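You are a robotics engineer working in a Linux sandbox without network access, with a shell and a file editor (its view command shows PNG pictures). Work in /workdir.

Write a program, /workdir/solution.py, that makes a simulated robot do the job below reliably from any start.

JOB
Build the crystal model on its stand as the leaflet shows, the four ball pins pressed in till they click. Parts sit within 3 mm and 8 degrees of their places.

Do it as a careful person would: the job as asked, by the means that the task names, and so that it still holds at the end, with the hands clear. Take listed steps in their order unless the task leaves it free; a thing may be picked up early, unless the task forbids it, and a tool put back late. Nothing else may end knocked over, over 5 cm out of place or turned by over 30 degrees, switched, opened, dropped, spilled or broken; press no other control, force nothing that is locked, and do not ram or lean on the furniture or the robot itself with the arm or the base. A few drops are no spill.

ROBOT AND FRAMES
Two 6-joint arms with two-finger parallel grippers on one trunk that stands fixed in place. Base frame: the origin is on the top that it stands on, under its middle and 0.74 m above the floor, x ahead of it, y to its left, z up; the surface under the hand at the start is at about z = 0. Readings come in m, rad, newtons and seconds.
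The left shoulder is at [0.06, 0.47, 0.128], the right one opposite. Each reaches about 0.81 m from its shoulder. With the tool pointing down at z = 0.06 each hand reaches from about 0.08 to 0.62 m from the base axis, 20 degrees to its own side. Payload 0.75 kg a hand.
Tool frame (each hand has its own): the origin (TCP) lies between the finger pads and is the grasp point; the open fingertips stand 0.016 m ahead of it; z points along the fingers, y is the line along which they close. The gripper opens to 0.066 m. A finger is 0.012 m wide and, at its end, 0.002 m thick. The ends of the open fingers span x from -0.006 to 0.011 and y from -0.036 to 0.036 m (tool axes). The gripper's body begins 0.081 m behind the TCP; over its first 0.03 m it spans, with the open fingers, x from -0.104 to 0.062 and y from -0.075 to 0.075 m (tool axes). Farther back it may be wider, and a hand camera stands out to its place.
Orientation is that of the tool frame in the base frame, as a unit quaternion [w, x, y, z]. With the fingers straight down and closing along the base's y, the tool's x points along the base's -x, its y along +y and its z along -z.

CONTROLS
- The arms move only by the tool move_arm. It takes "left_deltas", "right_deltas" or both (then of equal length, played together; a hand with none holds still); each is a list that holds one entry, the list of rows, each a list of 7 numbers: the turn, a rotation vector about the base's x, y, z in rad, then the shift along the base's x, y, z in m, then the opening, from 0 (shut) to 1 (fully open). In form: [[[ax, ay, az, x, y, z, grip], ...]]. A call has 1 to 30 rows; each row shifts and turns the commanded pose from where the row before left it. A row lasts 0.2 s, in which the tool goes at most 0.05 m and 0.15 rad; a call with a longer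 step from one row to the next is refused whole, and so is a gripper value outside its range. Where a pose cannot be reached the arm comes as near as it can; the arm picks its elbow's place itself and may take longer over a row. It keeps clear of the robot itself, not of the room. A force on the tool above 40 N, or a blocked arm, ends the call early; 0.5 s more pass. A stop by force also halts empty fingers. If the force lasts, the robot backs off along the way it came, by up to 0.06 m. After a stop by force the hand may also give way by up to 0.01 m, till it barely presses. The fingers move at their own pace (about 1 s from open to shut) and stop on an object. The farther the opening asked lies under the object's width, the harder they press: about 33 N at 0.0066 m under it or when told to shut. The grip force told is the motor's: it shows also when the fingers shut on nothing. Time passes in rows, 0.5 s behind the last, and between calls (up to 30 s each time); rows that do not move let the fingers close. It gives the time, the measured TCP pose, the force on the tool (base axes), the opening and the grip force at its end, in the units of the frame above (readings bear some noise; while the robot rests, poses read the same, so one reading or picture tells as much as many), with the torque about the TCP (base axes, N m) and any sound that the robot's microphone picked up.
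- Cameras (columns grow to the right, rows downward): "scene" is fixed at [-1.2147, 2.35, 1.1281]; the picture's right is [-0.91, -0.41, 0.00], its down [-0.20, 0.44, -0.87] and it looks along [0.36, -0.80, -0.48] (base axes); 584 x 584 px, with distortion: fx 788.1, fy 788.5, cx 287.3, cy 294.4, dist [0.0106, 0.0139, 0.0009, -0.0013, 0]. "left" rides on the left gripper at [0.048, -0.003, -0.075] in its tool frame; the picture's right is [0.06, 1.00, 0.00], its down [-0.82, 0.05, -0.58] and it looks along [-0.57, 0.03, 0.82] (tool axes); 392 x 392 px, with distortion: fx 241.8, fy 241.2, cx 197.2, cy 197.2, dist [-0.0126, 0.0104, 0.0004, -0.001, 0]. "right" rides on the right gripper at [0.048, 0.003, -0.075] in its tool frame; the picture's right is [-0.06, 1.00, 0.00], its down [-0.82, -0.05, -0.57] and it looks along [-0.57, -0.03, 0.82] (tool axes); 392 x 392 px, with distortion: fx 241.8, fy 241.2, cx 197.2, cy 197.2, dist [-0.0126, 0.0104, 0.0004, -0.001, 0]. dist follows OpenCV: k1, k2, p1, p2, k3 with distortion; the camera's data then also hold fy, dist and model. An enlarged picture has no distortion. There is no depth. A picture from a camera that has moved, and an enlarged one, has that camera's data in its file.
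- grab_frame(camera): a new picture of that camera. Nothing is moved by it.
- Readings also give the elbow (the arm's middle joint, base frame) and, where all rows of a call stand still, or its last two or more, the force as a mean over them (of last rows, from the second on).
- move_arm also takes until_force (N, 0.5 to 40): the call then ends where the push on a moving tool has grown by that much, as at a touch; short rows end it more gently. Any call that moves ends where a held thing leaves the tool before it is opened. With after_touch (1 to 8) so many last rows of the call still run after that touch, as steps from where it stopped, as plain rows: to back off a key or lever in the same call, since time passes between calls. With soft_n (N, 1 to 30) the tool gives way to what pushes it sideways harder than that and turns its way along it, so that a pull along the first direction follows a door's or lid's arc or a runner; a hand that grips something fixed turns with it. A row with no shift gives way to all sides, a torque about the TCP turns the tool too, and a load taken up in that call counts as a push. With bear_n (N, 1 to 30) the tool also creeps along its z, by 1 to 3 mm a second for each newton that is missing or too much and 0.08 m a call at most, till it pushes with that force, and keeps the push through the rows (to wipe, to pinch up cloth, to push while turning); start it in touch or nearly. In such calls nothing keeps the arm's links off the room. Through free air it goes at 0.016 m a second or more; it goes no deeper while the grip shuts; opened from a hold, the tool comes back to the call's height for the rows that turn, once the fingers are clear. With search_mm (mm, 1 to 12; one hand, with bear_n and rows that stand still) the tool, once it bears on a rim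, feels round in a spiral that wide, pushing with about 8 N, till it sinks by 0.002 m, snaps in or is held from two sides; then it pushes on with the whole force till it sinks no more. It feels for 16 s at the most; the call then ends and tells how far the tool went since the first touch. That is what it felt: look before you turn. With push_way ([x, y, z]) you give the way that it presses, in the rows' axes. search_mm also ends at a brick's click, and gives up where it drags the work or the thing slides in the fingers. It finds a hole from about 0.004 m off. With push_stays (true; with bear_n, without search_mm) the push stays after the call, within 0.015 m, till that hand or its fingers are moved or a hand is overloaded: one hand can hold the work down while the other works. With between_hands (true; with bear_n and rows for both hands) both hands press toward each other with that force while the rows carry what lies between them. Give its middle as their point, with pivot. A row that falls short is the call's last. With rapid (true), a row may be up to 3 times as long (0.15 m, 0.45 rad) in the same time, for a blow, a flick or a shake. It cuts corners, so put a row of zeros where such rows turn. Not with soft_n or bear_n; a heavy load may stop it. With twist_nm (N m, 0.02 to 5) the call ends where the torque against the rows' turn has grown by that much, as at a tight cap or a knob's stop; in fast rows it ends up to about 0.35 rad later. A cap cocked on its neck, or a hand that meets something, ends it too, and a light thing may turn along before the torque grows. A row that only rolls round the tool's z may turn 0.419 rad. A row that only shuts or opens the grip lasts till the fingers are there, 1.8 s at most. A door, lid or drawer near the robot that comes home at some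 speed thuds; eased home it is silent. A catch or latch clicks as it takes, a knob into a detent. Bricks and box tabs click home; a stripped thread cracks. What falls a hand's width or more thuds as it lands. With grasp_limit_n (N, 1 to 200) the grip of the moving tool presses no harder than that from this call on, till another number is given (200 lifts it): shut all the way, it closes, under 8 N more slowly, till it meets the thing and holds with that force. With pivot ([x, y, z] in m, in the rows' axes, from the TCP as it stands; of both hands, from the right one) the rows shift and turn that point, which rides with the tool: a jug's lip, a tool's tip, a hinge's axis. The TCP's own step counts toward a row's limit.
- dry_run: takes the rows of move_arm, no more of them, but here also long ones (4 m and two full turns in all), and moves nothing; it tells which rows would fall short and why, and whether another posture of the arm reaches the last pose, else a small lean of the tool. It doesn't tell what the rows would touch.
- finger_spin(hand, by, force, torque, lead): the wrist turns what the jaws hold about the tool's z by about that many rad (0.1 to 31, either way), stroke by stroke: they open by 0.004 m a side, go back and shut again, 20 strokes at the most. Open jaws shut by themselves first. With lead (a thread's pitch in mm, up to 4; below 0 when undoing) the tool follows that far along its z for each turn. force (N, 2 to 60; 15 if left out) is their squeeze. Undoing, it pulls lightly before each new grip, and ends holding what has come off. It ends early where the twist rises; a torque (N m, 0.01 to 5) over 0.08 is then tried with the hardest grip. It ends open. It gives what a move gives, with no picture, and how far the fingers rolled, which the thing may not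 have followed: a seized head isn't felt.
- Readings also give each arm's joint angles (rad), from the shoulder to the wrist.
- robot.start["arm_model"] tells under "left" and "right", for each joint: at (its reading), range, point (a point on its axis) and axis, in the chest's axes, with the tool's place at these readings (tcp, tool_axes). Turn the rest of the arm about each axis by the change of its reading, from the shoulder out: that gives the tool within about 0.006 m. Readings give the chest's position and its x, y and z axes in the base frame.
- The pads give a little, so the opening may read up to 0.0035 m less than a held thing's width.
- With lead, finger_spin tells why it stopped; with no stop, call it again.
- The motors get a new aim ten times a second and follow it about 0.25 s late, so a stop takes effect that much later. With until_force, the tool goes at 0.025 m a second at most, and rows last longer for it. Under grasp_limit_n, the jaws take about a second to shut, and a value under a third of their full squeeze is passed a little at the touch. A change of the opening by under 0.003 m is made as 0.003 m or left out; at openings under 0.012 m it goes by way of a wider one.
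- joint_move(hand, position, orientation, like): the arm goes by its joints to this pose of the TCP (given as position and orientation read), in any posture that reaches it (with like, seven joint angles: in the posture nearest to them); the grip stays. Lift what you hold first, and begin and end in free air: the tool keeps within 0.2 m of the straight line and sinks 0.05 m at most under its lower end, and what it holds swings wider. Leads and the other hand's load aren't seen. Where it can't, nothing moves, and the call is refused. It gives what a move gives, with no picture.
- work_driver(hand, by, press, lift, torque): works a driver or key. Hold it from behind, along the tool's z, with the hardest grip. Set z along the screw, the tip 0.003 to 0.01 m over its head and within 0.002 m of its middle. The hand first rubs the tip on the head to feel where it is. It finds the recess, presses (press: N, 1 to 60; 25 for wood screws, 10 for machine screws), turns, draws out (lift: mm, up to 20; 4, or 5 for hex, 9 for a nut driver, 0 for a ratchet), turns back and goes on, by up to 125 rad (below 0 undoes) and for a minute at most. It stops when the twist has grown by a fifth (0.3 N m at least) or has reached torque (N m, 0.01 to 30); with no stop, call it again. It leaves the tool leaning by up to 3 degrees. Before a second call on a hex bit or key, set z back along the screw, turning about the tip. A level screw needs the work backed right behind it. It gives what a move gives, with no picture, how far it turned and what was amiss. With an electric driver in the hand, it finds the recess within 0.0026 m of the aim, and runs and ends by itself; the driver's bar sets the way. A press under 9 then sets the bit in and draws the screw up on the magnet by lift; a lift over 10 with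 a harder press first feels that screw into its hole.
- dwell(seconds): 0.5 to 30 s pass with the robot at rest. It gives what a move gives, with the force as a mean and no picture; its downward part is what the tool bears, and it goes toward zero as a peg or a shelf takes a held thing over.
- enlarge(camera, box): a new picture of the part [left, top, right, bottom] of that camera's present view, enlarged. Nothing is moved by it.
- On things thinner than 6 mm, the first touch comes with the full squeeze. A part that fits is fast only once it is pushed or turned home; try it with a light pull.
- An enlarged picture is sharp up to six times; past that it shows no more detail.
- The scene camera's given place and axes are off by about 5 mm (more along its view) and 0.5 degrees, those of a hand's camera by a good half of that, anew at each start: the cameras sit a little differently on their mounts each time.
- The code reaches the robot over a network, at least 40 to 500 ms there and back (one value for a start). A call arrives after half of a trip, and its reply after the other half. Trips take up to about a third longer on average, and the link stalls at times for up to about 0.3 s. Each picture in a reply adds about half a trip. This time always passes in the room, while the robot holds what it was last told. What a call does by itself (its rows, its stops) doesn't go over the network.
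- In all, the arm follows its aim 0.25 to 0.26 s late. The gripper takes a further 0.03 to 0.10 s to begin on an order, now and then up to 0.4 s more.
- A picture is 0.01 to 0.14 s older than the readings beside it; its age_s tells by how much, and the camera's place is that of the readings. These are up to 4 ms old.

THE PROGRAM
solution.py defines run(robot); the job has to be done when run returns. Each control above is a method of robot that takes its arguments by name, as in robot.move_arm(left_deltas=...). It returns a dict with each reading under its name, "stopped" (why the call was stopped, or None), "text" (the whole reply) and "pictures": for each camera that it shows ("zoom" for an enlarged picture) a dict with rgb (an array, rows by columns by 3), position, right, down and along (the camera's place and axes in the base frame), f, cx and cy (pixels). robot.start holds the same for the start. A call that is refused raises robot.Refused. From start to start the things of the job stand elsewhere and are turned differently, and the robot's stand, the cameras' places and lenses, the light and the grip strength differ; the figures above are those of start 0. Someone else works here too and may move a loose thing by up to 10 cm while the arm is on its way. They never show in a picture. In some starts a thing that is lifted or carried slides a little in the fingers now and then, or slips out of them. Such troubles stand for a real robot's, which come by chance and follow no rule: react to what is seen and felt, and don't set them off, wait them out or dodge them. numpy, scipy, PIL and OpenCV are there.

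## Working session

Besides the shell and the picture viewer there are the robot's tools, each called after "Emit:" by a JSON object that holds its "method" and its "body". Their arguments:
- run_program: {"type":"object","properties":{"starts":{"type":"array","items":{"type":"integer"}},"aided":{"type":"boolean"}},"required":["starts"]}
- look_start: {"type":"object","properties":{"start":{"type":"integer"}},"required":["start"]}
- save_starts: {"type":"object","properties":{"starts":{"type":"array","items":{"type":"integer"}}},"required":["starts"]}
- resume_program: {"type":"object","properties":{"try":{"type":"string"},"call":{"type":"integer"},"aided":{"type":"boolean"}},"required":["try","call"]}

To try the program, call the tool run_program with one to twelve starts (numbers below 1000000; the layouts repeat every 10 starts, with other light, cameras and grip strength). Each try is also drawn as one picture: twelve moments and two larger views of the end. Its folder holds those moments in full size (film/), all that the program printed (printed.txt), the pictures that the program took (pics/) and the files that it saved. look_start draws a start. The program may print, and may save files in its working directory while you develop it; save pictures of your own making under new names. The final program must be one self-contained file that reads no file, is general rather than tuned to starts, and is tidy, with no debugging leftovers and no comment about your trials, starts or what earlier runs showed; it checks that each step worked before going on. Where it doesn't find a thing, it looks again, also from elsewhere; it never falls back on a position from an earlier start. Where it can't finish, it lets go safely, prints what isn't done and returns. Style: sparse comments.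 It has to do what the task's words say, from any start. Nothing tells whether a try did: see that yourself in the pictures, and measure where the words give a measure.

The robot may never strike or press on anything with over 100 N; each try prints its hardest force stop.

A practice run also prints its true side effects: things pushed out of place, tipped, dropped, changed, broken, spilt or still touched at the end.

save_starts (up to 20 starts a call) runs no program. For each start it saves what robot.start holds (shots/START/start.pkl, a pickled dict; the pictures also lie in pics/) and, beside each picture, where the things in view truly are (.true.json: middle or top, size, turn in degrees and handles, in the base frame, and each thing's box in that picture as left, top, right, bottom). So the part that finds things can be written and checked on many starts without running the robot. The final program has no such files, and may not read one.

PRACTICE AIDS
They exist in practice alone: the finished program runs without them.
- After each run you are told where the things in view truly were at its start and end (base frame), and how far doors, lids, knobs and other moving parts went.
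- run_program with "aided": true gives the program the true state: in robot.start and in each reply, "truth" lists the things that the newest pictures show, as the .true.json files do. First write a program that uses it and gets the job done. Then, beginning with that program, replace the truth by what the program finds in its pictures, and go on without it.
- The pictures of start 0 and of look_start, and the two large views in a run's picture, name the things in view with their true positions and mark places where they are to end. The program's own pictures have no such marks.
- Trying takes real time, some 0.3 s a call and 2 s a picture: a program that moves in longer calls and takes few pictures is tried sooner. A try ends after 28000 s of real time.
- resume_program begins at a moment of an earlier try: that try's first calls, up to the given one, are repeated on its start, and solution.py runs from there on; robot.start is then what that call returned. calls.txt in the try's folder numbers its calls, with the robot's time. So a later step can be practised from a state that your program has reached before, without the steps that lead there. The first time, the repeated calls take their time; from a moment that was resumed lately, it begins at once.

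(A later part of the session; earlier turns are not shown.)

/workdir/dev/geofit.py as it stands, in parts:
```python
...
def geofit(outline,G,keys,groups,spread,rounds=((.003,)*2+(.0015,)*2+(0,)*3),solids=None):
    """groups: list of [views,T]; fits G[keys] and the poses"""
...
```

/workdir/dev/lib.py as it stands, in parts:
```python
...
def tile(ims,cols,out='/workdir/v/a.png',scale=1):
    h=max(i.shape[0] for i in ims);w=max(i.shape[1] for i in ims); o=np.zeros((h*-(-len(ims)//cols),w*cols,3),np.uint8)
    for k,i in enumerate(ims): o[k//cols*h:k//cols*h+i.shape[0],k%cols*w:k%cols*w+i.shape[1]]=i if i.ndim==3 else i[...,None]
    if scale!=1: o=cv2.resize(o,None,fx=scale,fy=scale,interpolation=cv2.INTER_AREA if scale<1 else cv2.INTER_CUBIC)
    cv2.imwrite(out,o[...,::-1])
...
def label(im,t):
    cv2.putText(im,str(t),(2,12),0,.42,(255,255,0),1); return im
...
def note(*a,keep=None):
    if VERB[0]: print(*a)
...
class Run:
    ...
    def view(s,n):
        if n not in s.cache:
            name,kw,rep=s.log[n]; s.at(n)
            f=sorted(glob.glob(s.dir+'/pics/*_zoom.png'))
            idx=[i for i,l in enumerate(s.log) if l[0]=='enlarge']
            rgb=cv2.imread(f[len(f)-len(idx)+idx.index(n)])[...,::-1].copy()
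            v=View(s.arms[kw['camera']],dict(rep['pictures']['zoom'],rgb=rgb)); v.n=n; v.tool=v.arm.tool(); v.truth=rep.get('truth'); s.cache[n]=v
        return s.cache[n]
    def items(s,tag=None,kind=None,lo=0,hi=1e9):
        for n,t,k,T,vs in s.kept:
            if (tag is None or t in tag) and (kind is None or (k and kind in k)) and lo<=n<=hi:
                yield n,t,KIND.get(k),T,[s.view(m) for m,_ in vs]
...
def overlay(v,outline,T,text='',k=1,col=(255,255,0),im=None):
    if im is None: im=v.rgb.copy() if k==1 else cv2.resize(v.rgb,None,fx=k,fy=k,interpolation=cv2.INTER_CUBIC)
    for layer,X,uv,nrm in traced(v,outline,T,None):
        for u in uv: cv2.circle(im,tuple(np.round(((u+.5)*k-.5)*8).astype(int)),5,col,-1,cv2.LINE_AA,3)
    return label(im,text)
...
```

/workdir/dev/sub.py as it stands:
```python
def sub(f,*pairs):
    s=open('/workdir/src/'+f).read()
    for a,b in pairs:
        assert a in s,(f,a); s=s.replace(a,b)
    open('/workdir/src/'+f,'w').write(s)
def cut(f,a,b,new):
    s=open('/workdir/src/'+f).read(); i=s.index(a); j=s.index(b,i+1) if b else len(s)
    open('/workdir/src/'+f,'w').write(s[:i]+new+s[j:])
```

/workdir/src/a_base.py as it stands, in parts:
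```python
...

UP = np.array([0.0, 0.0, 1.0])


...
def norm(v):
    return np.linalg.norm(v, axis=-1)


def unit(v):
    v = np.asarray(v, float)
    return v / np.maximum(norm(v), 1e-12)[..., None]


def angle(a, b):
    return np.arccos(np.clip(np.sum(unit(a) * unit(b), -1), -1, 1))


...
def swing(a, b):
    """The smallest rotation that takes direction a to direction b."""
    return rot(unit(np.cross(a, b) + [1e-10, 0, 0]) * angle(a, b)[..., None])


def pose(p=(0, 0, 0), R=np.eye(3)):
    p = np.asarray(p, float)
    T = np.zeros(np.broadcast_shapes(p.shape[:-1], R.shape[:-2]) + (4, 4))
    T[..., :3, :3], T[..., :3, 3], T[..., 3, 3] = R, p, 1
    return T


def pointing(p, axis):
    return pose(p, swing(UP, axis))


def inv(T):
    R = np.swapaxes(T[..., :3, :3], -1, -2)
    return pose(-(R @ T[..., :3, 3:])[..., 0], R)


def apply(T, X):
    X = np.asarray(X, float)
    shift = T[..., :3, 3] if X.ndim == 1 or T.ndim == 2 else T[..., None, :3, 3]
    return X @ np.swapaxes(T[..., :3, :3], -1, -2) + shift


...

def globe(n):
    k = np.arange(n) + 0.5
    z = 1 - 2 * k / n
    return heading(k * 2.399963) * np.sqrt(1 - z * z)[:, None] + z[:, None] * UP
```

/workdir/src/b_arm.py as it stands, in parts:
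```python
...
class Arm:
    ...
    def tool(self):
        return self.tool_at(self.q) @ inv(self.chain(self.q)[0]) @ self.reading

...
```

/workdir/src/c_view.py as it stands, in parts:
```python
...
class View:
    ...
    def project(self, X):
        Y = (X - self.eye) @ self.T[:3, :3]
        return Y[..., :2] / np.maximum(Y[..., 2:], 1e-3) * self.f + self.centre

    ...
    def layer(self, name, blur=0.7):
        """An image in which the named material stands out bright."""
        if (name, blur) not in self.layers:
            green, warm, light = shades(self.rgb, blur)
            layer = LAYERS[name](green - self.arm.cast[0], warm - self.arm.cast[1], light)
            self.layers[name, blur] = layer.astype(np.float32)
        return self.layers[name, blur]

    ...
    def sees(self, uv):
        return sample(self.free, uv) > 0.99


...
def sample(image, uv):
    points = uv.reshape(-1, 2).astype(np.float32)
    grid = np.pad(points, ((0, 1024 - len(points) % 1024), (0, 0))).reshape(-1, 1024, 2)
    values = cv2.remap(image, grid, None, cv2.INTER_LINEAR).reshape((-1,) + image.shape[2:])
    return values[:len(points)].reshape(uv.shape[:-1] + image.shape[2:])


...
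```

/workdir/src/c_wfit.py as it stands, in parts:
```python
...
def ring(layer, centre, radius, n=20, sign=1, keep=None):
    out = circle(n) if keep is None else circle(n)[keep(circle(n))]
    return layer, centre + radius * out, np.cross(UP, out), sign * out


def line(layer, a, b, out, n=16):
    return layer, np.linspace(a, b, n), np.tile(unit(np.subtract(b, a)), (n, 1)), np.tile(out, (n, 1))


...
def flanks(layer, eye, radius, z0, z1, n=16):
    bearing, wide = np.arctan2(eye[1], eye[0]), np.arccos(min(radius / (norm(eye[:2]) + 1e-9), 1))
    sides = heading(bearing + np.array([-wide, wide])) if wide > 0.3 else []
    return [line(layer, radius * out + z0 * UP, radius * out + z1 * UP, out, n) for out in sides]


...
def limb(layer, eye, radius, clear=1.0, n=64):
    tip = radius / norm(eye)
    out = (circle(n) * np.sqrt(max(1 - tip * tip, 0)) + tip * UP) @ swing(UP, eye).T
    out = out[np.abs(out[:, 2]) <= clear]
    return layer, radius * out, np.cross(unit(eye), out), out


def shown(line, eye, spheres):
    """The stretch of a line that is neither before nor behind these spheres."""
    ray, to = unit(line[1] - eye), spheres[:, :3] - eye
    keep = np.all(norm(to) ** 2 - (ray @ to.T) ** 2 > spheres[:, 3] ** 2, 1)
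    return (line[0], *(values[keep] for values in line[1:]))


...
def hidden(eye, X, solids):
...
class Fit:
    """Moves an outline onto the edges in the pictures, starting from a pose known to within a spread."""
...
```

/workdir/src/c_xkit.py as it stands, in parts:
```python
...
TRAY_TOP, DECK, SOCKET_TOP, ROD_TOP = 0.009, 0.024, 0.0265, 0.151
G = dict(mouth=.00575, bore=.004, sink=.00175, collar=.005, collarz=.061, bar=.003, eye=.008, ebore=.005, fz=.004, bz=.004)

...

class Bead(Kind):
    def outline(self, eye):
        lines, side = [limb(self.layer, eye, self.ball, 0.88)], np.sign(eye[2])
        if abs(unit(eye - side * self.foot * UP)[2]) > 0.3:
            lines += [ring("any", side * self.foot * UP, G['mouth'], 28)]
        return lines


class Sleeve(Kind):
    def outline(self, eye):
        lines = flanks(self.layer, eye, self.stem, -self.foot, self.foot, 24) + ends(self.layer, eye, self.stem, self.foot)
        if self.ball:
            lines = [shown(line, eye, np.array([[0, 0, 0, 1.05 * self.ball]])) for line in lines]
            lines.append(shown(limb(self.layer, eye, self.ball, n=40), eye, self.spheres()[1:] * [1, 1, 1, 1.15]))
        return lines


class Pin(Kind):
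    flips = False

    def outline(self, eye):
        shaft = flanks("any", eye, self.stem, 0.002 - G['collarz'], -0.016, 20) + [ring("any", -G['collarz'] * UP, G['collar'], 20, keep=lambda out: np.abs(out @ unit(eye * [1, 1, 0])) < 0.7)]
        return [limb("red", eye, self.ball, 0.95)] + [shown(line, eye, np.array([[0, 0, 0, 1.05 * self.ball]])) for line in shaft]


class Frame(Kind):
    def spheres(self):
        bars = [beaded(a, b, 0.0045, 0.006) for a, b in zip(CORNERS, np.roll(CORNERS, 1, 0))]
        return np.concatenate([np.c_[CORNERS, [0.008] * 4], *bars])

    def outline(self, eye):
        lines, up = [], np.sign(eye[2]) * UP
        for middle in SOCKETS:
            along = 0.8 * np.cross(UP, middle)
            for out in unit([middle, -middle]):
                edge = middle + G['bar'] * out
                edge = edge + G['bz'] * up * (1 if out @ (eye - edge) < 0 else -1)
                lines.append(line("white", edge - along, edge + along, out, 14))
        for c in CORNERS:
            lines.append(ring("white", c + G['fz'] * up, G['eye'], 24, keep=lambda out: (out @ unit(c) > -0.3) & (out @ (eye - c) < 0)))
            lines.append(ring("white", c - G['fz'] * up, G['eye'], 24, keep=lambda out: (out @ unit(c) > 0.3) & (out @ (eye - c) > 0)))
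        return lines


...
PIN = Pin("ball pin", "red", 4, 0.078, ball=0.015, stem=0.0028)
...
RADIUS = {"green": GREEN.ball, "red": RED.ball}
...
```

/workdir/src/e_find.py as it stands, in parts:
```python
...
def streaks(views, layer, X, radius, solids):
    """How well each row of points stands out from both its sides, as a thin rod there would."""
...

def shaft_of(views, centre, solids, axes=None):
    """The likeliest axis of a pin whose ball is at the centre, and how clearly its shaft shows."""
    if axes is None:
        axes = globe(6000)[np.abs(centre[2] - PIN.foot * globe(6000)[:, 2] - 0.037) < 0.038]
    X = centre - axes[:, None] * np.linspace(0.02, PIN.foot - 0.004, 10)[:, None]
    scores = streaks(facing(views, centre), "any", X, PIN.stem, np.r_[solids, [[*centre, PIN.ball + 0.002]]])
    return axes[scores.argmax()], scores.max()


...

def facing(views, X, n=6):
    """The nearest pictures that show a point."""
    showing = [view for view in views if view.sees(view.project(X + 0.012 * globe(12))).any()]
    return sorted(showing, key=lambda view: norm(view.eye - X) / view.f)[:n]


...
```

View /workdir/v/a.png

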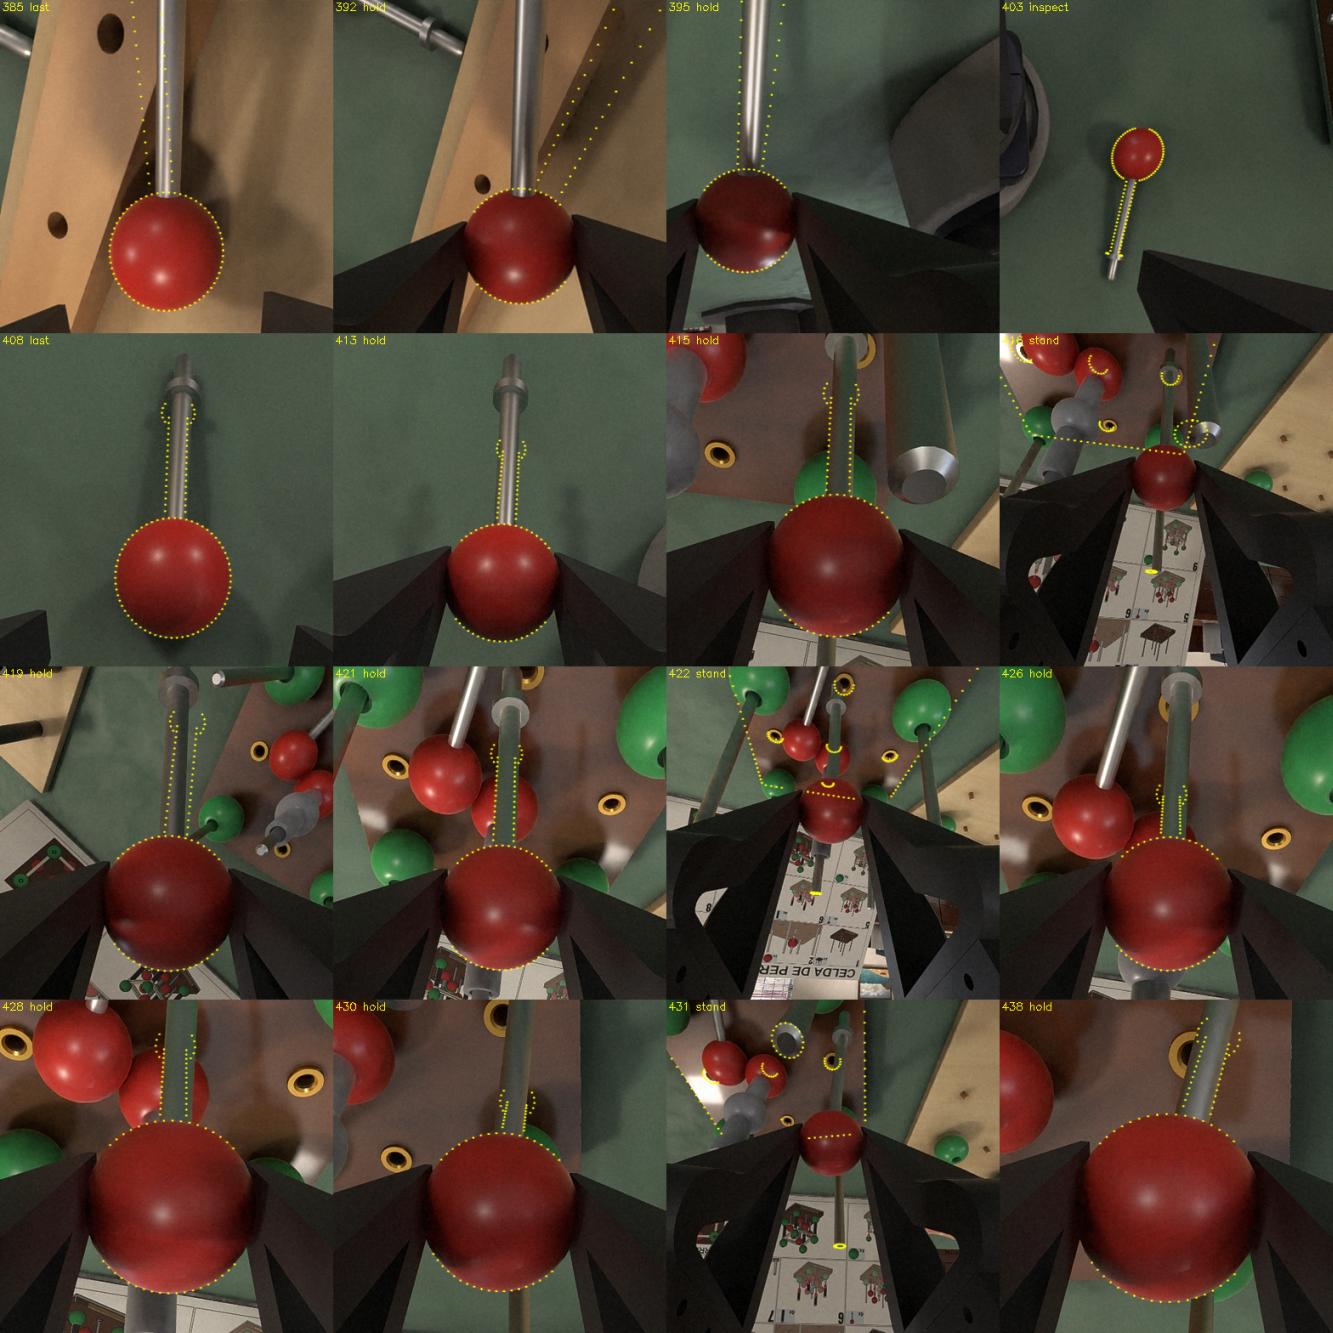

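```bash
cd /workdir; cat > dev/t.py <<'EOF'
import sys; sys.path.insert(0,'/workdir/dev')
from lib import *
r=Run('010_start40')
ims=[]
for n,(x,y) in ((336,(165,335)),(392,(110,50)),(408,(212,58)),(413,(210,62)),(426,(212,50)),(422,(200,50)),(353,(266,66)),(415,(300,160))):
    v=r.view(n); c=v.rgb[y-50:y+50,x-50:x+50]; c=(255*(c/255.)**0.7).astype(np.uint8)
    ims.append(label(cv2.resize(c,None,fx=3.5,fy=3.5,interpolation=cv2.INTER_CUBIC),n))
tile(ims,4)
for t in r.view(403).truth: print(t)
for t in r.view(333).truth: print(t)
EOF
python3 dev/t.py | cut -c1-300
```

```text
{'name': 'crystal model stand', 'centre': [0.306, 0.073, 0.075], 'size': [0.15, 0.15, 0.151], 'yaw': 100.0, 'tilt': 0, 'foot_top_z': [0.0, 0.151]}
{'name': 'green bead', 'centre': [0.265, 0.015, 0.04], 'size': [0.034, 0.034, 0.032], 'yaw': -40.0, 'tilt': 0, 'foot_top_z': [0.024, 0.056]}
{'name': 'green bead', 'centre': [0.248, 0.113, 0.04], 'size': [0.034, 0.034, 0.032], 'yaw': -38.0, 'tilt': 0, 'foot_top_z': [0.024, 0.056]}
{'name': 'green bead', 'centre': [0.363, 0.032, 0.04], 'size': [0.034, 0.034, 0.032], 'yaw': 53.0, 'tilt': 0, 'foot_top_z': [0.024, 0.056]}
{'name': 'green bead', 'centre': [0.382, 0.257, 0.025], 'size': [0.034, 0.034, 0.032], 'yaw': -173.0, 'tilt': 0, 'foot_top_z': [0.009, 0.041]}
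{'name': 'red bead', 'centre': [0.306, 0.073, 0.04], 'size': [0.03, 0.03, 0.027], 'yaw': -116.0, 'tilt': 0, 'foot_top_z': [0.026, 0.053]}
{'name': 'green bead', 'centre': [0.289, 0.382, 0.025], 'size': [0.034, 0.034, 0.032], 'yaw': -71.0, 'tilt': 0, 'foot_top_z': [0.009, 0.041]}
{'name': 'green bead', 'centre': [0.346, 0.13, 0.04], 'size': [0.034, 0.034, 0.032], 'yaw': -93.0, 'tilt': 180, 'foot_top_z': [0.024, 0.056]}
{'name': 'green bead', 'centre': [0.424, 0.419, 0.025], 'size': [0.034, 0.034, 0.032], 'yaw': -177.0, 'tilt': 0, 'foot_top_z': [0.009, 0.041]}
{'name': 'green bead', 'centre': [0.438, 0.36, 0.025], 'size': [0.034, 0.034, 0.032], 'yaw': 71.0, 'tilt': 0, 'foot_top_z': [0.009, 0.041]}
{'name': 'red bead', 'centre': [0.435, 0.253, 0.023], 'size': [0.03, 0.03, 0.027], 'yaw': -136.0, 'tilt': 0, 'foot_top_z': [0.009, 0.036]}
{'name': 'grey spindle bead', 'centre': [0.306, 0.073, 0.09], 'size': [0.024, 0.024, 0.073], 'yaw': -136.0, 'tilt': 0, 'foot_top_z': [0.053, 0.126]}
{'name': 'black spacer tube', 'centre': [0.255, -0.16, 0.039], 'size': [0.014, 0.014, 0.06], 'yaw': -90.0, 'tilt': 0, 'foot_top_z': [0.009, 0.069]}
{'name': 'black spacer tube', 'centre': [0.315, -0.16, 0.039], 'size': [0.014, 0.014, 0.06], 'yaw': -90.0, 'tilt': 0, 'foot_top_z': [0.009, 0.069]}
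{'name': 'black spacer tube', 'centre': [0.375, -0.16, 0.039], 'size': [0.014, 0.014, 0.06], 'yaw': -90.0, 'tilt': 0, 'foot_top_z': [0.009, 0.069]}
{'name': 'black spacer tube', 'centre': [0.435, -0.16, 0.039], 'size': [0.014, 0.014, 0.06], 'yaw': -90.0, 'tilt': 0, 'foot_top_z': [0.009, 0.069]}
{'name': 'crystal model stand', 'centre': [0.304, 0.069, 0.075], 'size': [0.15, 0.15, 0.151], 'yaw': 100.0, 'tilt': 0, 'foot_top_z': [0.0, 0.151]}
{'name': 'green bead', 'centre': [0.263, 0.011, 0.04], 'size': [0.034, 0.034, 0.032], 'yaw': -40.0, 'tilt': 0, 'foot_top_z': [0.024, 0.056]}
{'name': 'green bead', 'centre': [0.246, 0.11, 0.04], 'size': [0.034, 0.034, 0.032], 'yaw': -38.0, 'tilt': 0, 'foot_top_z': [0.024, 0.056]}
{'name': 'green bead', 'centre': [0.362, 0.028, 0.04], 'size': [0.034, 0.034, 0.032], 'yaw': 53.0, 'tilt': 0, 'foot_top_z': [0.024, 0.056]}
{'name': 'green bead', 'centre': [0.382, 0.257, 0.025], 'size': [0.034, 0.034, 0.032], 'yaw': -173.0, 'tilt': 0, 'foot_top_z': [0.009, 0.041]}
{'name': 'red bead', 'centre': [0.304, 0.068, 0.04], 'size': [0.03, 0.03, 0.027], 'yaw': -114.0, 'tilt': 0, 'foot_top_z': [0.026, 0.053]}
{'name': 'green bead', 'centre': [0.289, 0.382, 0.025], 'size': [0.034, 0.034, 0.032], 'yaw': -71.0, 'tilt': 0, 'foot_top_z': [0.009, 0.041]}
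{'name': 'green bead', 'centre': [0.345, 0.126, 0.04], 'size': [0.034, 0.034, 0.032], 'yaw': -93.0, 'tilt': 180, 'foot_top_z': [0.024, 0.056]}
{'name': 'green bead', 'centre': [0.424, 0.419, 0.025], 'size': [0.034, 0.034, 0.032], 'yaw': -177.0, 'tilt': 0, 'foot_top_z': [0.009, 0.041]}
{'name': 'green bead', 'centre': [0.438, 0.36, 0.025], 'size': [0.034, 0.034, 0.032], 'yaw': 71.0, 'tilt': 0, 'foot_top_z': [0.009, 0.041]}
{'name': 'red bead', 'centre': [0.435, 0.253, 0.023], 'size': [0.03, 0.03, 0.027], 'yaw': -136.0, 'tilt': 0, 'foot_top_z': [0.009, 0.036]}
{'name': 'grey spindle bead', 'centre': [0.304, 0.069, 0.09], 'size': [0.024, 0.024, 0.073], 'yaw': -130.0, 'tilt': 0, 'foot_top_z': [0.053, 0.126]}
{'name': 'black spacer tube', 'centre': [0.255, -0.16, 0.039], 'size': [0.014, 0.014, 0.06], 'yaw': -90.0, 'tilt': 0, 'foot_top_z': [0.009, 0.069]}
{'name': 'black spacer tube', 'centre': [0.315, -0.16, 0.039], 'size': [0.014, 0.014, 0.06], 'yaw': -90.0, 'tilt': 0, 'foot_top_z': [0.009, 0.069]}
{'name': 'black spacer tube', 'centre': [0.375, -0.16, 0.039], 'size': [0.014, 0.014, 0.06], 'yaw': -90.0, 'tilt': 0, 'foot_top_z': [0.009, 0.069]}
{'name': 'black spacer tube', 'centre': [0.435, -0.16, 0.039], 'size': [0.014, 0.014, 0.06], 'yaw': -90.0, 'tilt': 0, 'foot_top_z': [0.009, 0.069]}
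```

View /workdir/v/a.png

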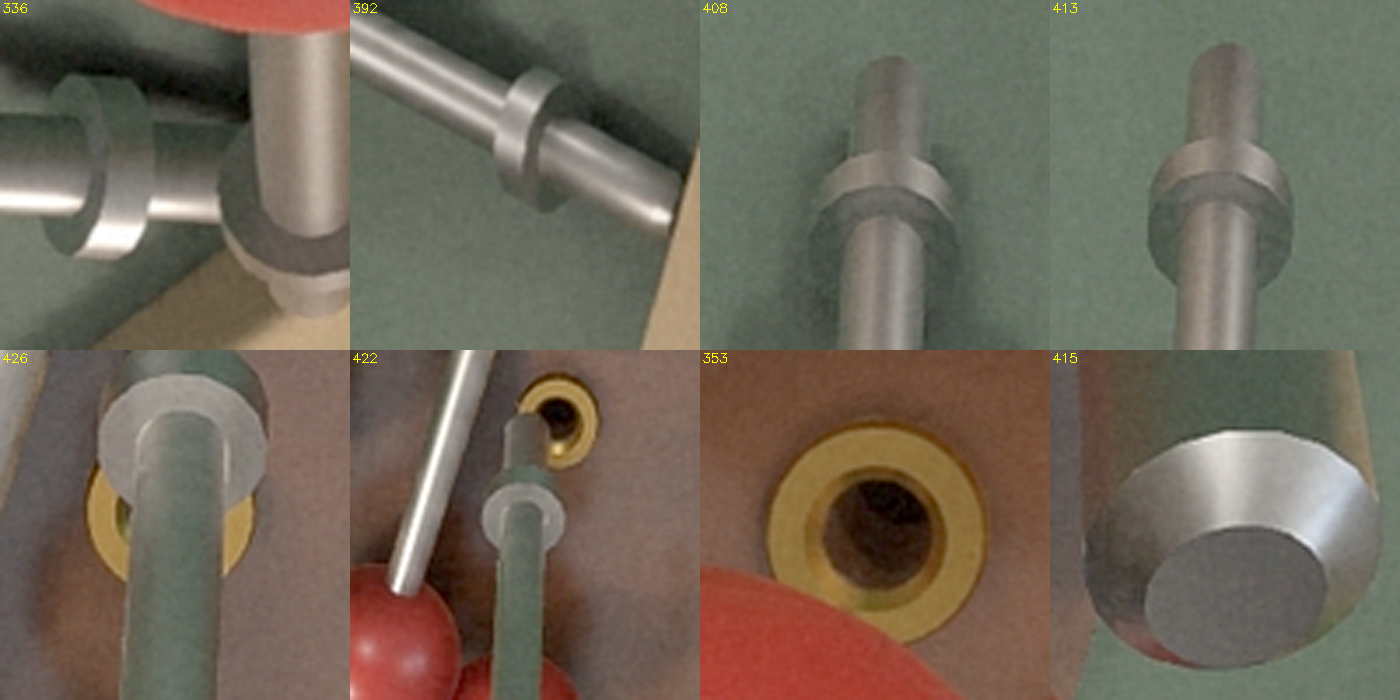

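```bash
cd /workdir; cat > dev/t.py <<'EOF'
import sys; sys.path.insert(0,'/workdir/dev')
from lib import *
r=Run('010_start40')
ims=[]
for n,t,kd,T,vs in r.items():
    if n in (92,94,100,104,116,119,128,137,142,168,184,229): ims.append(overlay(vs[-1],kd.outline,T,f'{n} {t}'))
tile(ims,4,scale=.9)
EOF
python3 dev/t.py | cut -c1-300; cat dev/geofit.py
```

```text
from lib import *
def geofit(outline,G,keys,groups,spread,rounds=((.003,)*2+(.0015,)*2+(0,)*3),solids=None):
    """groups: list of [views,T]; fits G[keys] and the poses"""
    for reach in rounds:
        n=len(keys); H=np.eye(n)*1e4; g=np.zeros(n); per=[]; res={}
        for grp in groups:
            views,T=grp; A=np.zeros((6+n,6+n)); b=np.zeros(6+n); A[:6,:6]=np.diag(1/np.array(spread)**2)
            for view in views:
                eye=apply(inv(T),view.eye); base=outline(eye); ds=[]
                for k in keys:
                    G[k]+=1e-7; ds.append(outline(eye)); G[k]-=1e-7
                for i,(layer,X,tan,out) in enumerate(base):
                    if not len(X): continue
                    uv,al,ou=(view.project(apply(T,X+1e-4*d)) for d in (0,tan,out))
                    normal=unit(al-uv)[:,::-1]*[1,-1]; normal*=np.sign(np.sum(normal*(ou-uv),1))[:,None]
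                    Y=apply(T,X); depth=(Y-view.eye)@view.T[:3,2]
                    if not view.sees(uv).any(): continue
                    px=max(2.5,max(reach,.0004)*view.f/depth.mean())
                    step,fall=edge_steps(view,layer,uv,normal,px)
                    plane=np.c_[normal*view.f,-np.sum(normal*(uv-view.centre),1)]@view.T[:3,:3].T/depth[:,None]
                    J=np.c_[np.cross(Y-T[:3,3],plane),plane,np.array([np.sum(((d[i][1]-X)/1e-7)@T[:3,:3].T*plane,1) for d in ds]).T]
                    w=np.clip(fall/.08-.3,0,1)/(1+(step/(.45*px))**2)**2/(.5*px)**2
                    A+=J.T@(J*w[:,None]); b+=J.T@(w*step); res.setdefault(layer,[]).extend((step*depth/view.f)[fall>.06])
            Ai=np.linalg.inv(A[:6,:6]); H+=A[6:,6:]-A[6:,:6]@Ai@A[:6,6:]; g+=b[6:]-A[6:,:6]@Ai@b[:6]; per.append((Ai,A[:6,6:],b[:6]))
        d=np.linalg.solve(H,g)
        for k,x in zip(keys,d): G[k]+=x
        for grp,(Ai,B,b) in zip(groups,per): grp[1]=nudged(grp[1],Ai@(b-B@d))
        print({k:round(float(G[k]*1000),2) for k in keys},{l:round(float(np.median(np.abs(r))*1000),3) for l,r in res.items()})
```

View /workdir/v/a.png

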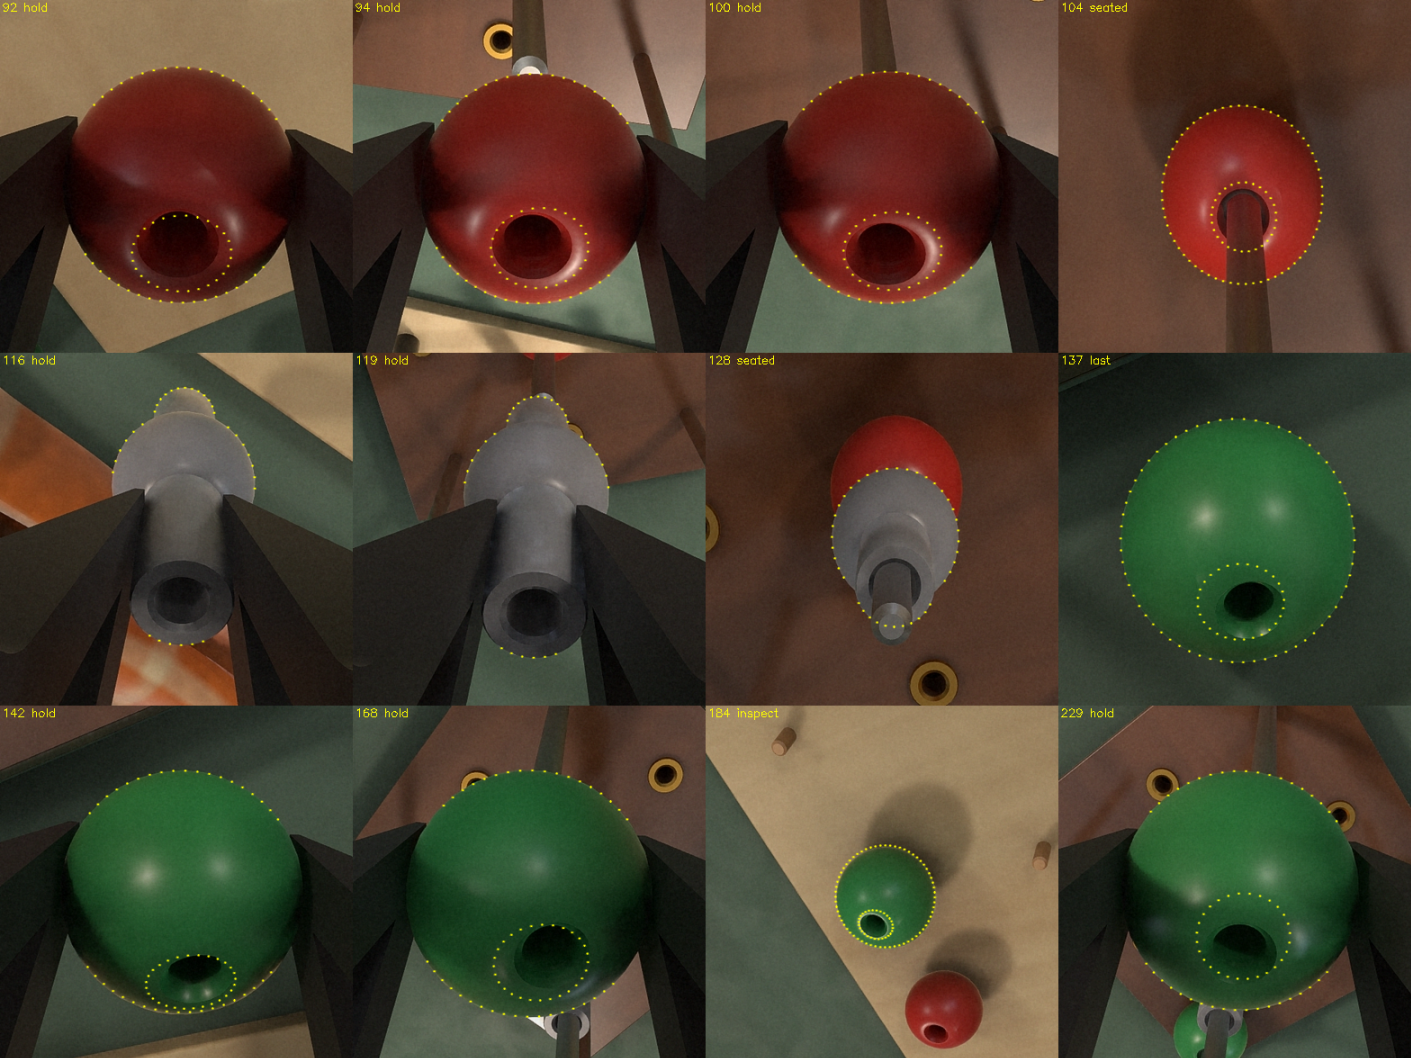

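```bash
cd /workdir; cat > dev/e.py <<'EOF'
from sub import *
cut('c_xkit.py','class Bead(Kind):','class Sleeve','''class Bead(Kind):
    def marks(self):
        """The edges that tell its axis, for an eye on the side of +x and +z."""
        return [ring("dark", (self.foot - G['drop']) * UP, G['mouth'], 18), ring("dark", (self.foot - G['sink']) * UP, G['bore'], 14)]

    def outline(self, eye):
        side = np.sign(eye[2])
        marks = self.marks() if side * unit(eye - side * self.foot * UP)[2] > 0.35 else []
        return [limb(self.layer, eye, self.ball, 0.88)] + turned(marks, toward(eye, side * UP))


''')
cut('c_xkit.py','class Pin(Kind):','class Frame','''class Pin(Kind):
    flips = False

    def marks(self):
        top, bottom, tip, eye = -G['ctop'], -G['cbot'], -G['tip'], np.array([1.0, 0, 0])
        return [ring("any", top * UP, G['collar'], 20, keep=lambda out: out[:, 0] > -0.75),
                ring("any", bottom * UP, G['collar'], 20, keep=lambda out: out[:, 0] > 0),
                ring("any", tip * UP, G['stem'], 12, keep=lambda out: out[:, 0] > 0),
                *flanks("any", eye, G['stem'], top + 0.007, -0.018, 8), *flanks("any", eye, G['stem'], tip + 0.001, tip + 0.006, 3)]

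    def outline(self, eye):
        ball = np.array([[0, 0, 0, 1.05 * self.ball]])
        return [limb("red", eye, self.ball, 0.95)] + [shown(line, eye, ball) for line in turned(self.marks(), toward(eye, UP))]


''')
sub('c_xkit.py',("mouth=.00575, bore=.004, sink=.00175, collar=.005, collarz=.061,","drop=0, mouth=.0046, bore=.0034, sink=.0012, collar=.0049, ctop=.0605, cbot=.0635, tip=.0765, stem=.0027,"))
sub('c_wfit.py',('def shown(line','''def toward(eye, axis):
    """Orientations with these z axes whose x axes are turned to the eye."""
    side = unit(np.cross(axis, eye) + [0, 1e-9, 0])
    return np.stack([np.cross(side, axis), side, axis], -1)


def turned(lines, R):
    return [(line[0], *(values @ R.T for values in line[1:])) for line in lines]


def shown(line'''))
cut('e_find.py','def shaft_of','def facing','''def axes_near(axis, cone, spacing):
    cap = globe(int(4 * np.pi / spacing ** 2), (1 - np.cos(cone)) / 2)
    return cap @ swing(UP, axis).T


def mark_scores(views, kind, centre, axes, solids=NOTHING):
    """How clearly the bore of a bead, or the shaft and collar of a pin, would show along each axis."""
    layers, *columns = zip(*kind.marks())
    points, tangents, outs = map(np.concatenate, columns)
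    total, count = np.zeros(len(axes)), np.zeros(len(axes))
    for view in views:
        eye = view.eye - centre
        upward = axes * np.sign(axes @ eye)[:, None] if kind.flips else axes
        R = np.swapaxes(toward(eye, upward), 1, 2)
        X = centre + points @ R
        uv, along, outward = (view.project(X + 1e-4 * d) for d in (0, tangents @ R, outs @ R))
        normal = unit(along - uv)[..., ::-1] * [1, -1]
        normal *= np.sign(np.sum(normal * (outward - uv), -1))[..., None] * (1 + 0.0002 * view.f / norm(eye))
        inside, outside = sample(view.layer(layers[0], 1.0), np.array([uv - normal, uv + normal]))
        if kind.flips:
            contrast, weight = inside - outside, np.clip(2.5 * upward @ unit(eye) - 0.8, 0, 1)[:, None]
        else:
            blocked = hidden(view.eye, X.reshape(-1, 3), np.r_[solids, [[*centre, 1.1 * kind.ball]]])
            contrast, weight = norm(inside - outside), ~blocked.reshape(X.shape[:2])
        weight = weight * view.sees(uv + 2 * normal) * view.sees(uv - 2 * normal)
        total += np.mean(weight * contrast / (np.abs(contrast) + 0.1), 1)
        count += weight.mean(1)
    return total / (count + 0.25)


def axis_of(views, kind, centre, guess, cone, solids=NOTHING):
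    """The likeliest axis within a cone, and its score."""
    spacing = 0.0008 / kind.foot
    for axes in (lambda: axes_near(guess, cone, spacing), lambda: axes_near(guess, 2 * spacing, spacing / 5)):
        axes = axes()
        scores = mark_scores(views, kind, centre, axes, solids)
        guess = axes[scores.argmax()]
    return guess, scores.max()


def shaft_of(views, centre, solids):
    """The axis of a pin that rests with its ball at the centre, and its score."""
    views, axes = facing(views, centre), globe(6000)
    axes = axes[np.abs(centre[2] - PIN.foot * axes[:, 2] - 0.037) < 0.038]
    X = centre - axes[:, None] * np.linspace(0.02, PIN.foot - 0.004, 10)[:, None]
    scores, tries = streaks(views, "any", X, PIN.stem, np.r_[solids, [[*centre, PIN.ball + 0.002]]]), []
    for _ in range(3):
        guess = axes[scores.argmax()]
        tries.append(axis_of(views, PIN, centre, guess, 0.12, solids))
        scores[angle(axes, guess) < 0.17] = -1
    return max(tries, key=lambda entry: entry[1])


def fit_held(view, kind, T, cone):
    """Fits a part in the fingers, where it may have slid or turned away from the pose T."""
    if kind.layer in RADIUS:
        centre = Fit(lambda eye: kind.outline(eye)[:1], T, [view], [1e-4] * 3 + [0.004] * 3, 0.006).T[:3, 3]
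        axis, score = axis_of([view], kind, centre, T[:3, 2], cone)
        note("held axis", score, np.degrees(angle(axis, T[:3, 2])))  #D
        return Fit(kind.outline, pose(centre, swing(T[:3, 2], axis) @ T[:3, :3]), [view], [0.01] * 3 + [0.001] * 3, 0)
    return Fit(kind.outline, T, [view], [0.05] * 3 + [0.003] * 3, 0.005)


''')
sub('a_base.py',('''def globe(n):
    k = np.arange(n) + 0.5''','''def globe(n, share=1.0):
    """Evenly spread directions, or the share of them that is nearest to straight up."""
    k = np.arange(n * share) + 0.5'''),('UP = np.array([0.0, 0.0, 1.0])','UP = np.array([0.0, 0.0, 1.0])\nNOTHING = np.zeros((0, 4))'))
EOF
(cd dev; python3 e.py)
cat > dev/t.py <<'EOF'
import sys; sys.path.insert(0,'/workdir/dev')
from lib import *
from geofit import geofit
r=Run('010_start40')
ims=[]
for name in ('green','red b'):
    groups=[]
    for n,t,kd,T,vs in r.items(('hold',),name):
        t0=time.time(); a,s=axis_of(vs,kd,T[:3,3],T[:3,2],0.6); f=fit_held(vs[0],kd,T,0.6)
        print(n,round(s,2),f.support,f.hits,(inv(vs[0].tool)@f.T)[:3,2]*57.3,(inv(vs[0].tool)@f.T)[:3,3]*1000,round(time.time()-t0,2))
        groups.append([vs,f.T])
        if n in (92,94,142,168,229,317): ims.append(overlay(vs[0],kd.outline,f.T,n))
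    geofit(kd.outline,G,['mouth','bore','sink'],groups,[.1]*3+[.01]*3,(0,)*4)
groups=[]
for ns,last in (((401,403),408),((331,333),336),((380,382),385)):
    V=[r.view(n) for n in ns]; T=list(r.items(('inspect',),lo=ns[1],hi=ns[1]))[0][3]
    t0=time.time();a,s=shaft_of(V,T[:3,3],NOTHING); print(a,s,time.time()-t0)
    f=Fit(PIN.outline,pointing(T[:3,3],a),V,[.01]*3+[.001]*3,0); print(f.support,f.hits,f.T[:3,3]*1000)
    groups.append([V,f.T]); ims+=[overlay(v,PIN.outline,f.T,v.n) for v in V]
geofit(PIN.outline,G,['collar','ctop','cbot','tip','stem'],groups,[.1]*3+[.01]*3,(0,)*4)
tile(ims,4,scale=.9)
EOF
grep -c . runs/010_start40/calls.txt; sed -n '329,333p;400,403p' runs/010_start40/calls.txt; python3 dev/t.py | cut -c1-300
```

```text
480
329 764.7 s move_arm
330 768.3 s move_arm
331 768.7 s enlarge
332 771.9 s move_arm
333 772.3 s enlarge
400 916.2 s move_arm
401 916.6 s enlarge
402 921.9 s move_arm
403 922.3 s enlarge
142 0.39 0.6231884057971014 {'green': 28, 'dark': 15} [-13.78   8.12 -55.02] [ 2.6  -0.32  6.04] 0.04
145 0.67 0.8571428571428571 {'green': 34, 'dark': 26} [-12.87   7.89 -55.27] [ 3.08 -0.22  5.47] 0.04
150 0.66 0.8714285714285714 {'green': 35, 'dark': 26} [-12.83   8.11 -55.25] [ 3.01 -0.42  5.38] 0.04
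166 0.58 0.8873239436619719 {'green': 39, 'dark': 24} [  0.56   0.25 -57.3 ] [2.62 0.26 7.42] 0.04
168 0.57 0.7681159420289855 {'green': 34, 'dark': 19} [  2.25   9.98 -56.38] [3.15 0.14 5.05] 0.04
172 0.54 0.8405797101449275 {'green': 36, 'dark': 22} [  2.56  10.71 -56.23] [ 3.18 -0.36  4.67] 0.04
227 0.55 0.8 {'green': 38, 'dark': 18} [ -0.62  -0.31 -57.3 ] [ 3.54 -0.2   7.21] 0.04
229 0.54 0.8 {'green': 35, 'dark': 21} [  0.97   0.26 -57.29] [ 3.21 -0.39  6.68] 0.04
236 0.55 0.9014084507042254 {'green': 38, 'dark': 26} [  7.64  -0.45 -56.79] [ 3.14 -0.18  6.83] 0.04
314 0.51 0.7681159420289855 {'green': 34, 'dark': 19} [  0.15   1.6  -57.28] [2.45 0.07 4.75] 0.04
317 0.57 0.7647058823529411 {'green': 30, 'dark': 22} [  0.13   1.55 -57.28] [ 3.13 -0.34  4.21] 0.04
324 0.55 0.7941176470588235 {'green': 30, 'dark': 24} [  8.25   0.87 -56.7 ] [ 3.23 -0.22  3.27] 0.04
{'mouth': 4.62, 'bore': 3.43, 'sink': 1.26} {'green': 0.035, 'dark': 0.106}
{'mouth': 4.64, 'bore': 3.45, 'sink': 1.3} {'green': 0.035, 'dark': 0.091}
{'mouth': 4.65, 'bore': 3.47, 'sink': 1.32} {'green': 0.035, 'dark': 0.088}
{'mouth': 4.65, 'bore': 3.48, 'sink': 1.33} {'green': 0.034, 'dark': 0.086}
92 0.6 0.855072463768116 {'red': 37, 'dark': 22} [ -1.01  -0.76 -57.29] [ 3.34 -0.1   8.28] 0.04
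94 0.65 0.8571428571428571 {'red': 37, 'dark': 23} [ -0.65  -0.5  -57.29] [3.17 0.06 8.21] 0.04
100 0.66 0.8714285714285714 {'red': 37, 'dark': 24} [ -5.94  -0.35 -56.99] [3.46 0.01 8.12] 0.04
{'mouth': 4.66, 'bore': 3.54, 'sink': 1.44} {'red': 0.021, 'dark': 0.087}
{'mouth': 4.66, 'bore': 3.56, 'sink': 1.44} {'red': 0.02, 'dark': 0.058}
{'mouth': 4.67, 'bore': 3.56, 'sink': 1.42} {'red': 0.018, 'dark': 0.044}
{'mouth': 4.67, 'bore': 3.57, 'sink': 1.4} {'red': 0.02, 'dark': 0.042}
[0.22 0.97 0.13] 0.5659568309783936 0.09425473213195801
0.7695852534562212 {'red': 106, 'any': 61} [106.71 -14.39  15.07]
[-0.5   0.86  0.12] 0.5582472150794632 0.08881473541259766
0.7345132743362832 {'red': 118, 'any': 48} [ 176.59 -167.14   15.42]
[ 0.4  -0.91 -0.03] 0.45372387955828414 0.08657360076904297
0.7684729064039408 {'red': 104, 'any': 52} [ 287.19 -251.3    24.34]
{'collar': 4.87, 'ctop': 60.58, 'cbot': 63.72, 'tip': 76.67, 'stem': 2.45} {'red': 0.124, 'any': 0.503}
{'collar': 4.79, 'ctop': 60.62, 'cbot': 63.83, 'tip': 76.81, 'stem': 2.25} {'red': 0.117, 'any': 0.412}
{'collar': 4.75, 'ctop': 60.63, 'cbot': 63.87, 'tip': 76.88, 'stem': 2.08} {'red': 0.118, 'any': 0.346}
{'collar': 4.77, 'ctop': 60.65, 'cbot': 63.88, 'tip': 76.92, 'stem': 1.94} {'red': 0.124, 'any': 0.316}
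```

```bash
cd /workdir; sed -i 's/mouth=.0046, bore=.0034, sink=.0012, collar=.0049, ctop=.0605, cbot=.0635, tip=.0765/mouth=.00466, bore=.0035, sink=.00135, collar=.0049, ctop=.0605, cbot=.0635, tip=.0767/' src/c_xkit.py
cat > dev/t.py <<'EOF'
import sys; sys.path.insert(0,'/workdir/dev')
from lib import *
from scipy.optimize import minimize
r=Run('010_start40')
ims=[];S=[]
for n,t,kd,T,vs in r.items(('hold','last'),'pin',408,430):
    v=vs[0]; c=Fit(lambda eye: kd.outline(eye)[:1], T, vs, [1e-4] * 3 + [0.004] * 3, 0.006).T[:3, 3]
    for v in [v]+([r.view(n+1)] if n in(415,421,430) else []):
        t0=time.time(); a,s=axis_of([v],kd,c,v.tool[:3,:3]@[-.56,0,-.83],0.6)
        print(v.n,round(s,2),a@v.tool[:3,:3]*78,apply(inv(v.tool),c)*1000,round(time.time()-t0,2))
        ims.append(overlay(v,kd.outline,pointing(c,a),v.n)); 
        if v.n in(408,413,416,419,421,422,426): S.append((v,c,a))
tile(ims,4,scale=.9)
for k in ('stem','collar','ctop','cbot','tip'):
    x=G[k]; o=[]
    for d in (-.0006,-.0003,-.00015,0,.00015,.0003,.0006):
        G[k]=x+d; o.append(np.mean([axis_of([v],PIN,c,a,.02)[1] for v,c,a in S]))
    G[k]=x; print(k,x,np.array(o)*100)
EOF
python3 dev/t.py | cut -c1-300
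```

```text
408 0.39 [-48.42  -0.23 -61.15] [ 1.63  0.04 56.38] 0.25
413 0.43 [ -4.65  -0.85 -77.86] [ 2.26 -0.19  8.41] 0.19
415 0.4 [ -0.54   9.42 -77.43] [ 2.28 -0.17  8.51] 0.17
416 0.48 [-48.95  -0.16 -60.73] [ 2.28 -0.17  8.51] 0.16
419 0.45 [ -6.16 -25.49 -73.46] [2.34 0.01 8.38] 0.19
421 0.49 [-49.48  -0.12 -60.3 ] [ 2.21 -0.23  8.31] 0.17
422 0.54 [-49.33  -0.13 -60.42] [ 2.21 -0.23  8.31] 0.17
426 0.47 [-24.84  19.8  -71.24] [ 2.07 -0.24  8.06] 0.17
428 0.43 [ -7.74   9.13 -77.08] [1.95 0.02 8.  ] 0.19
430 0.38 [ -0.18 -14.23 -76.69] [2.54 0.07 8.54] 0.16
431 0.49 [-51.02  -4.35 -58.84] [2.54 0.07 8.54] 0.16
stem 0.0027 [44.83 45.71 46.17 46.47 46.48 46.28 45.08]
collar 0.0049 [45.16 45.7  46.15 46.47 46.99 47.31 47.09]
ctop 0.0605 [46.05 46.34 46.43 46.47 46.52 46.54 46.63]
cbot 0.0635 [46.2  46.3  46.38 46.47 46.53 46.59 46.67]
tip 0.0767 [46.87 46.65 46.56 46.47 46.42 46.28 46.11]
```

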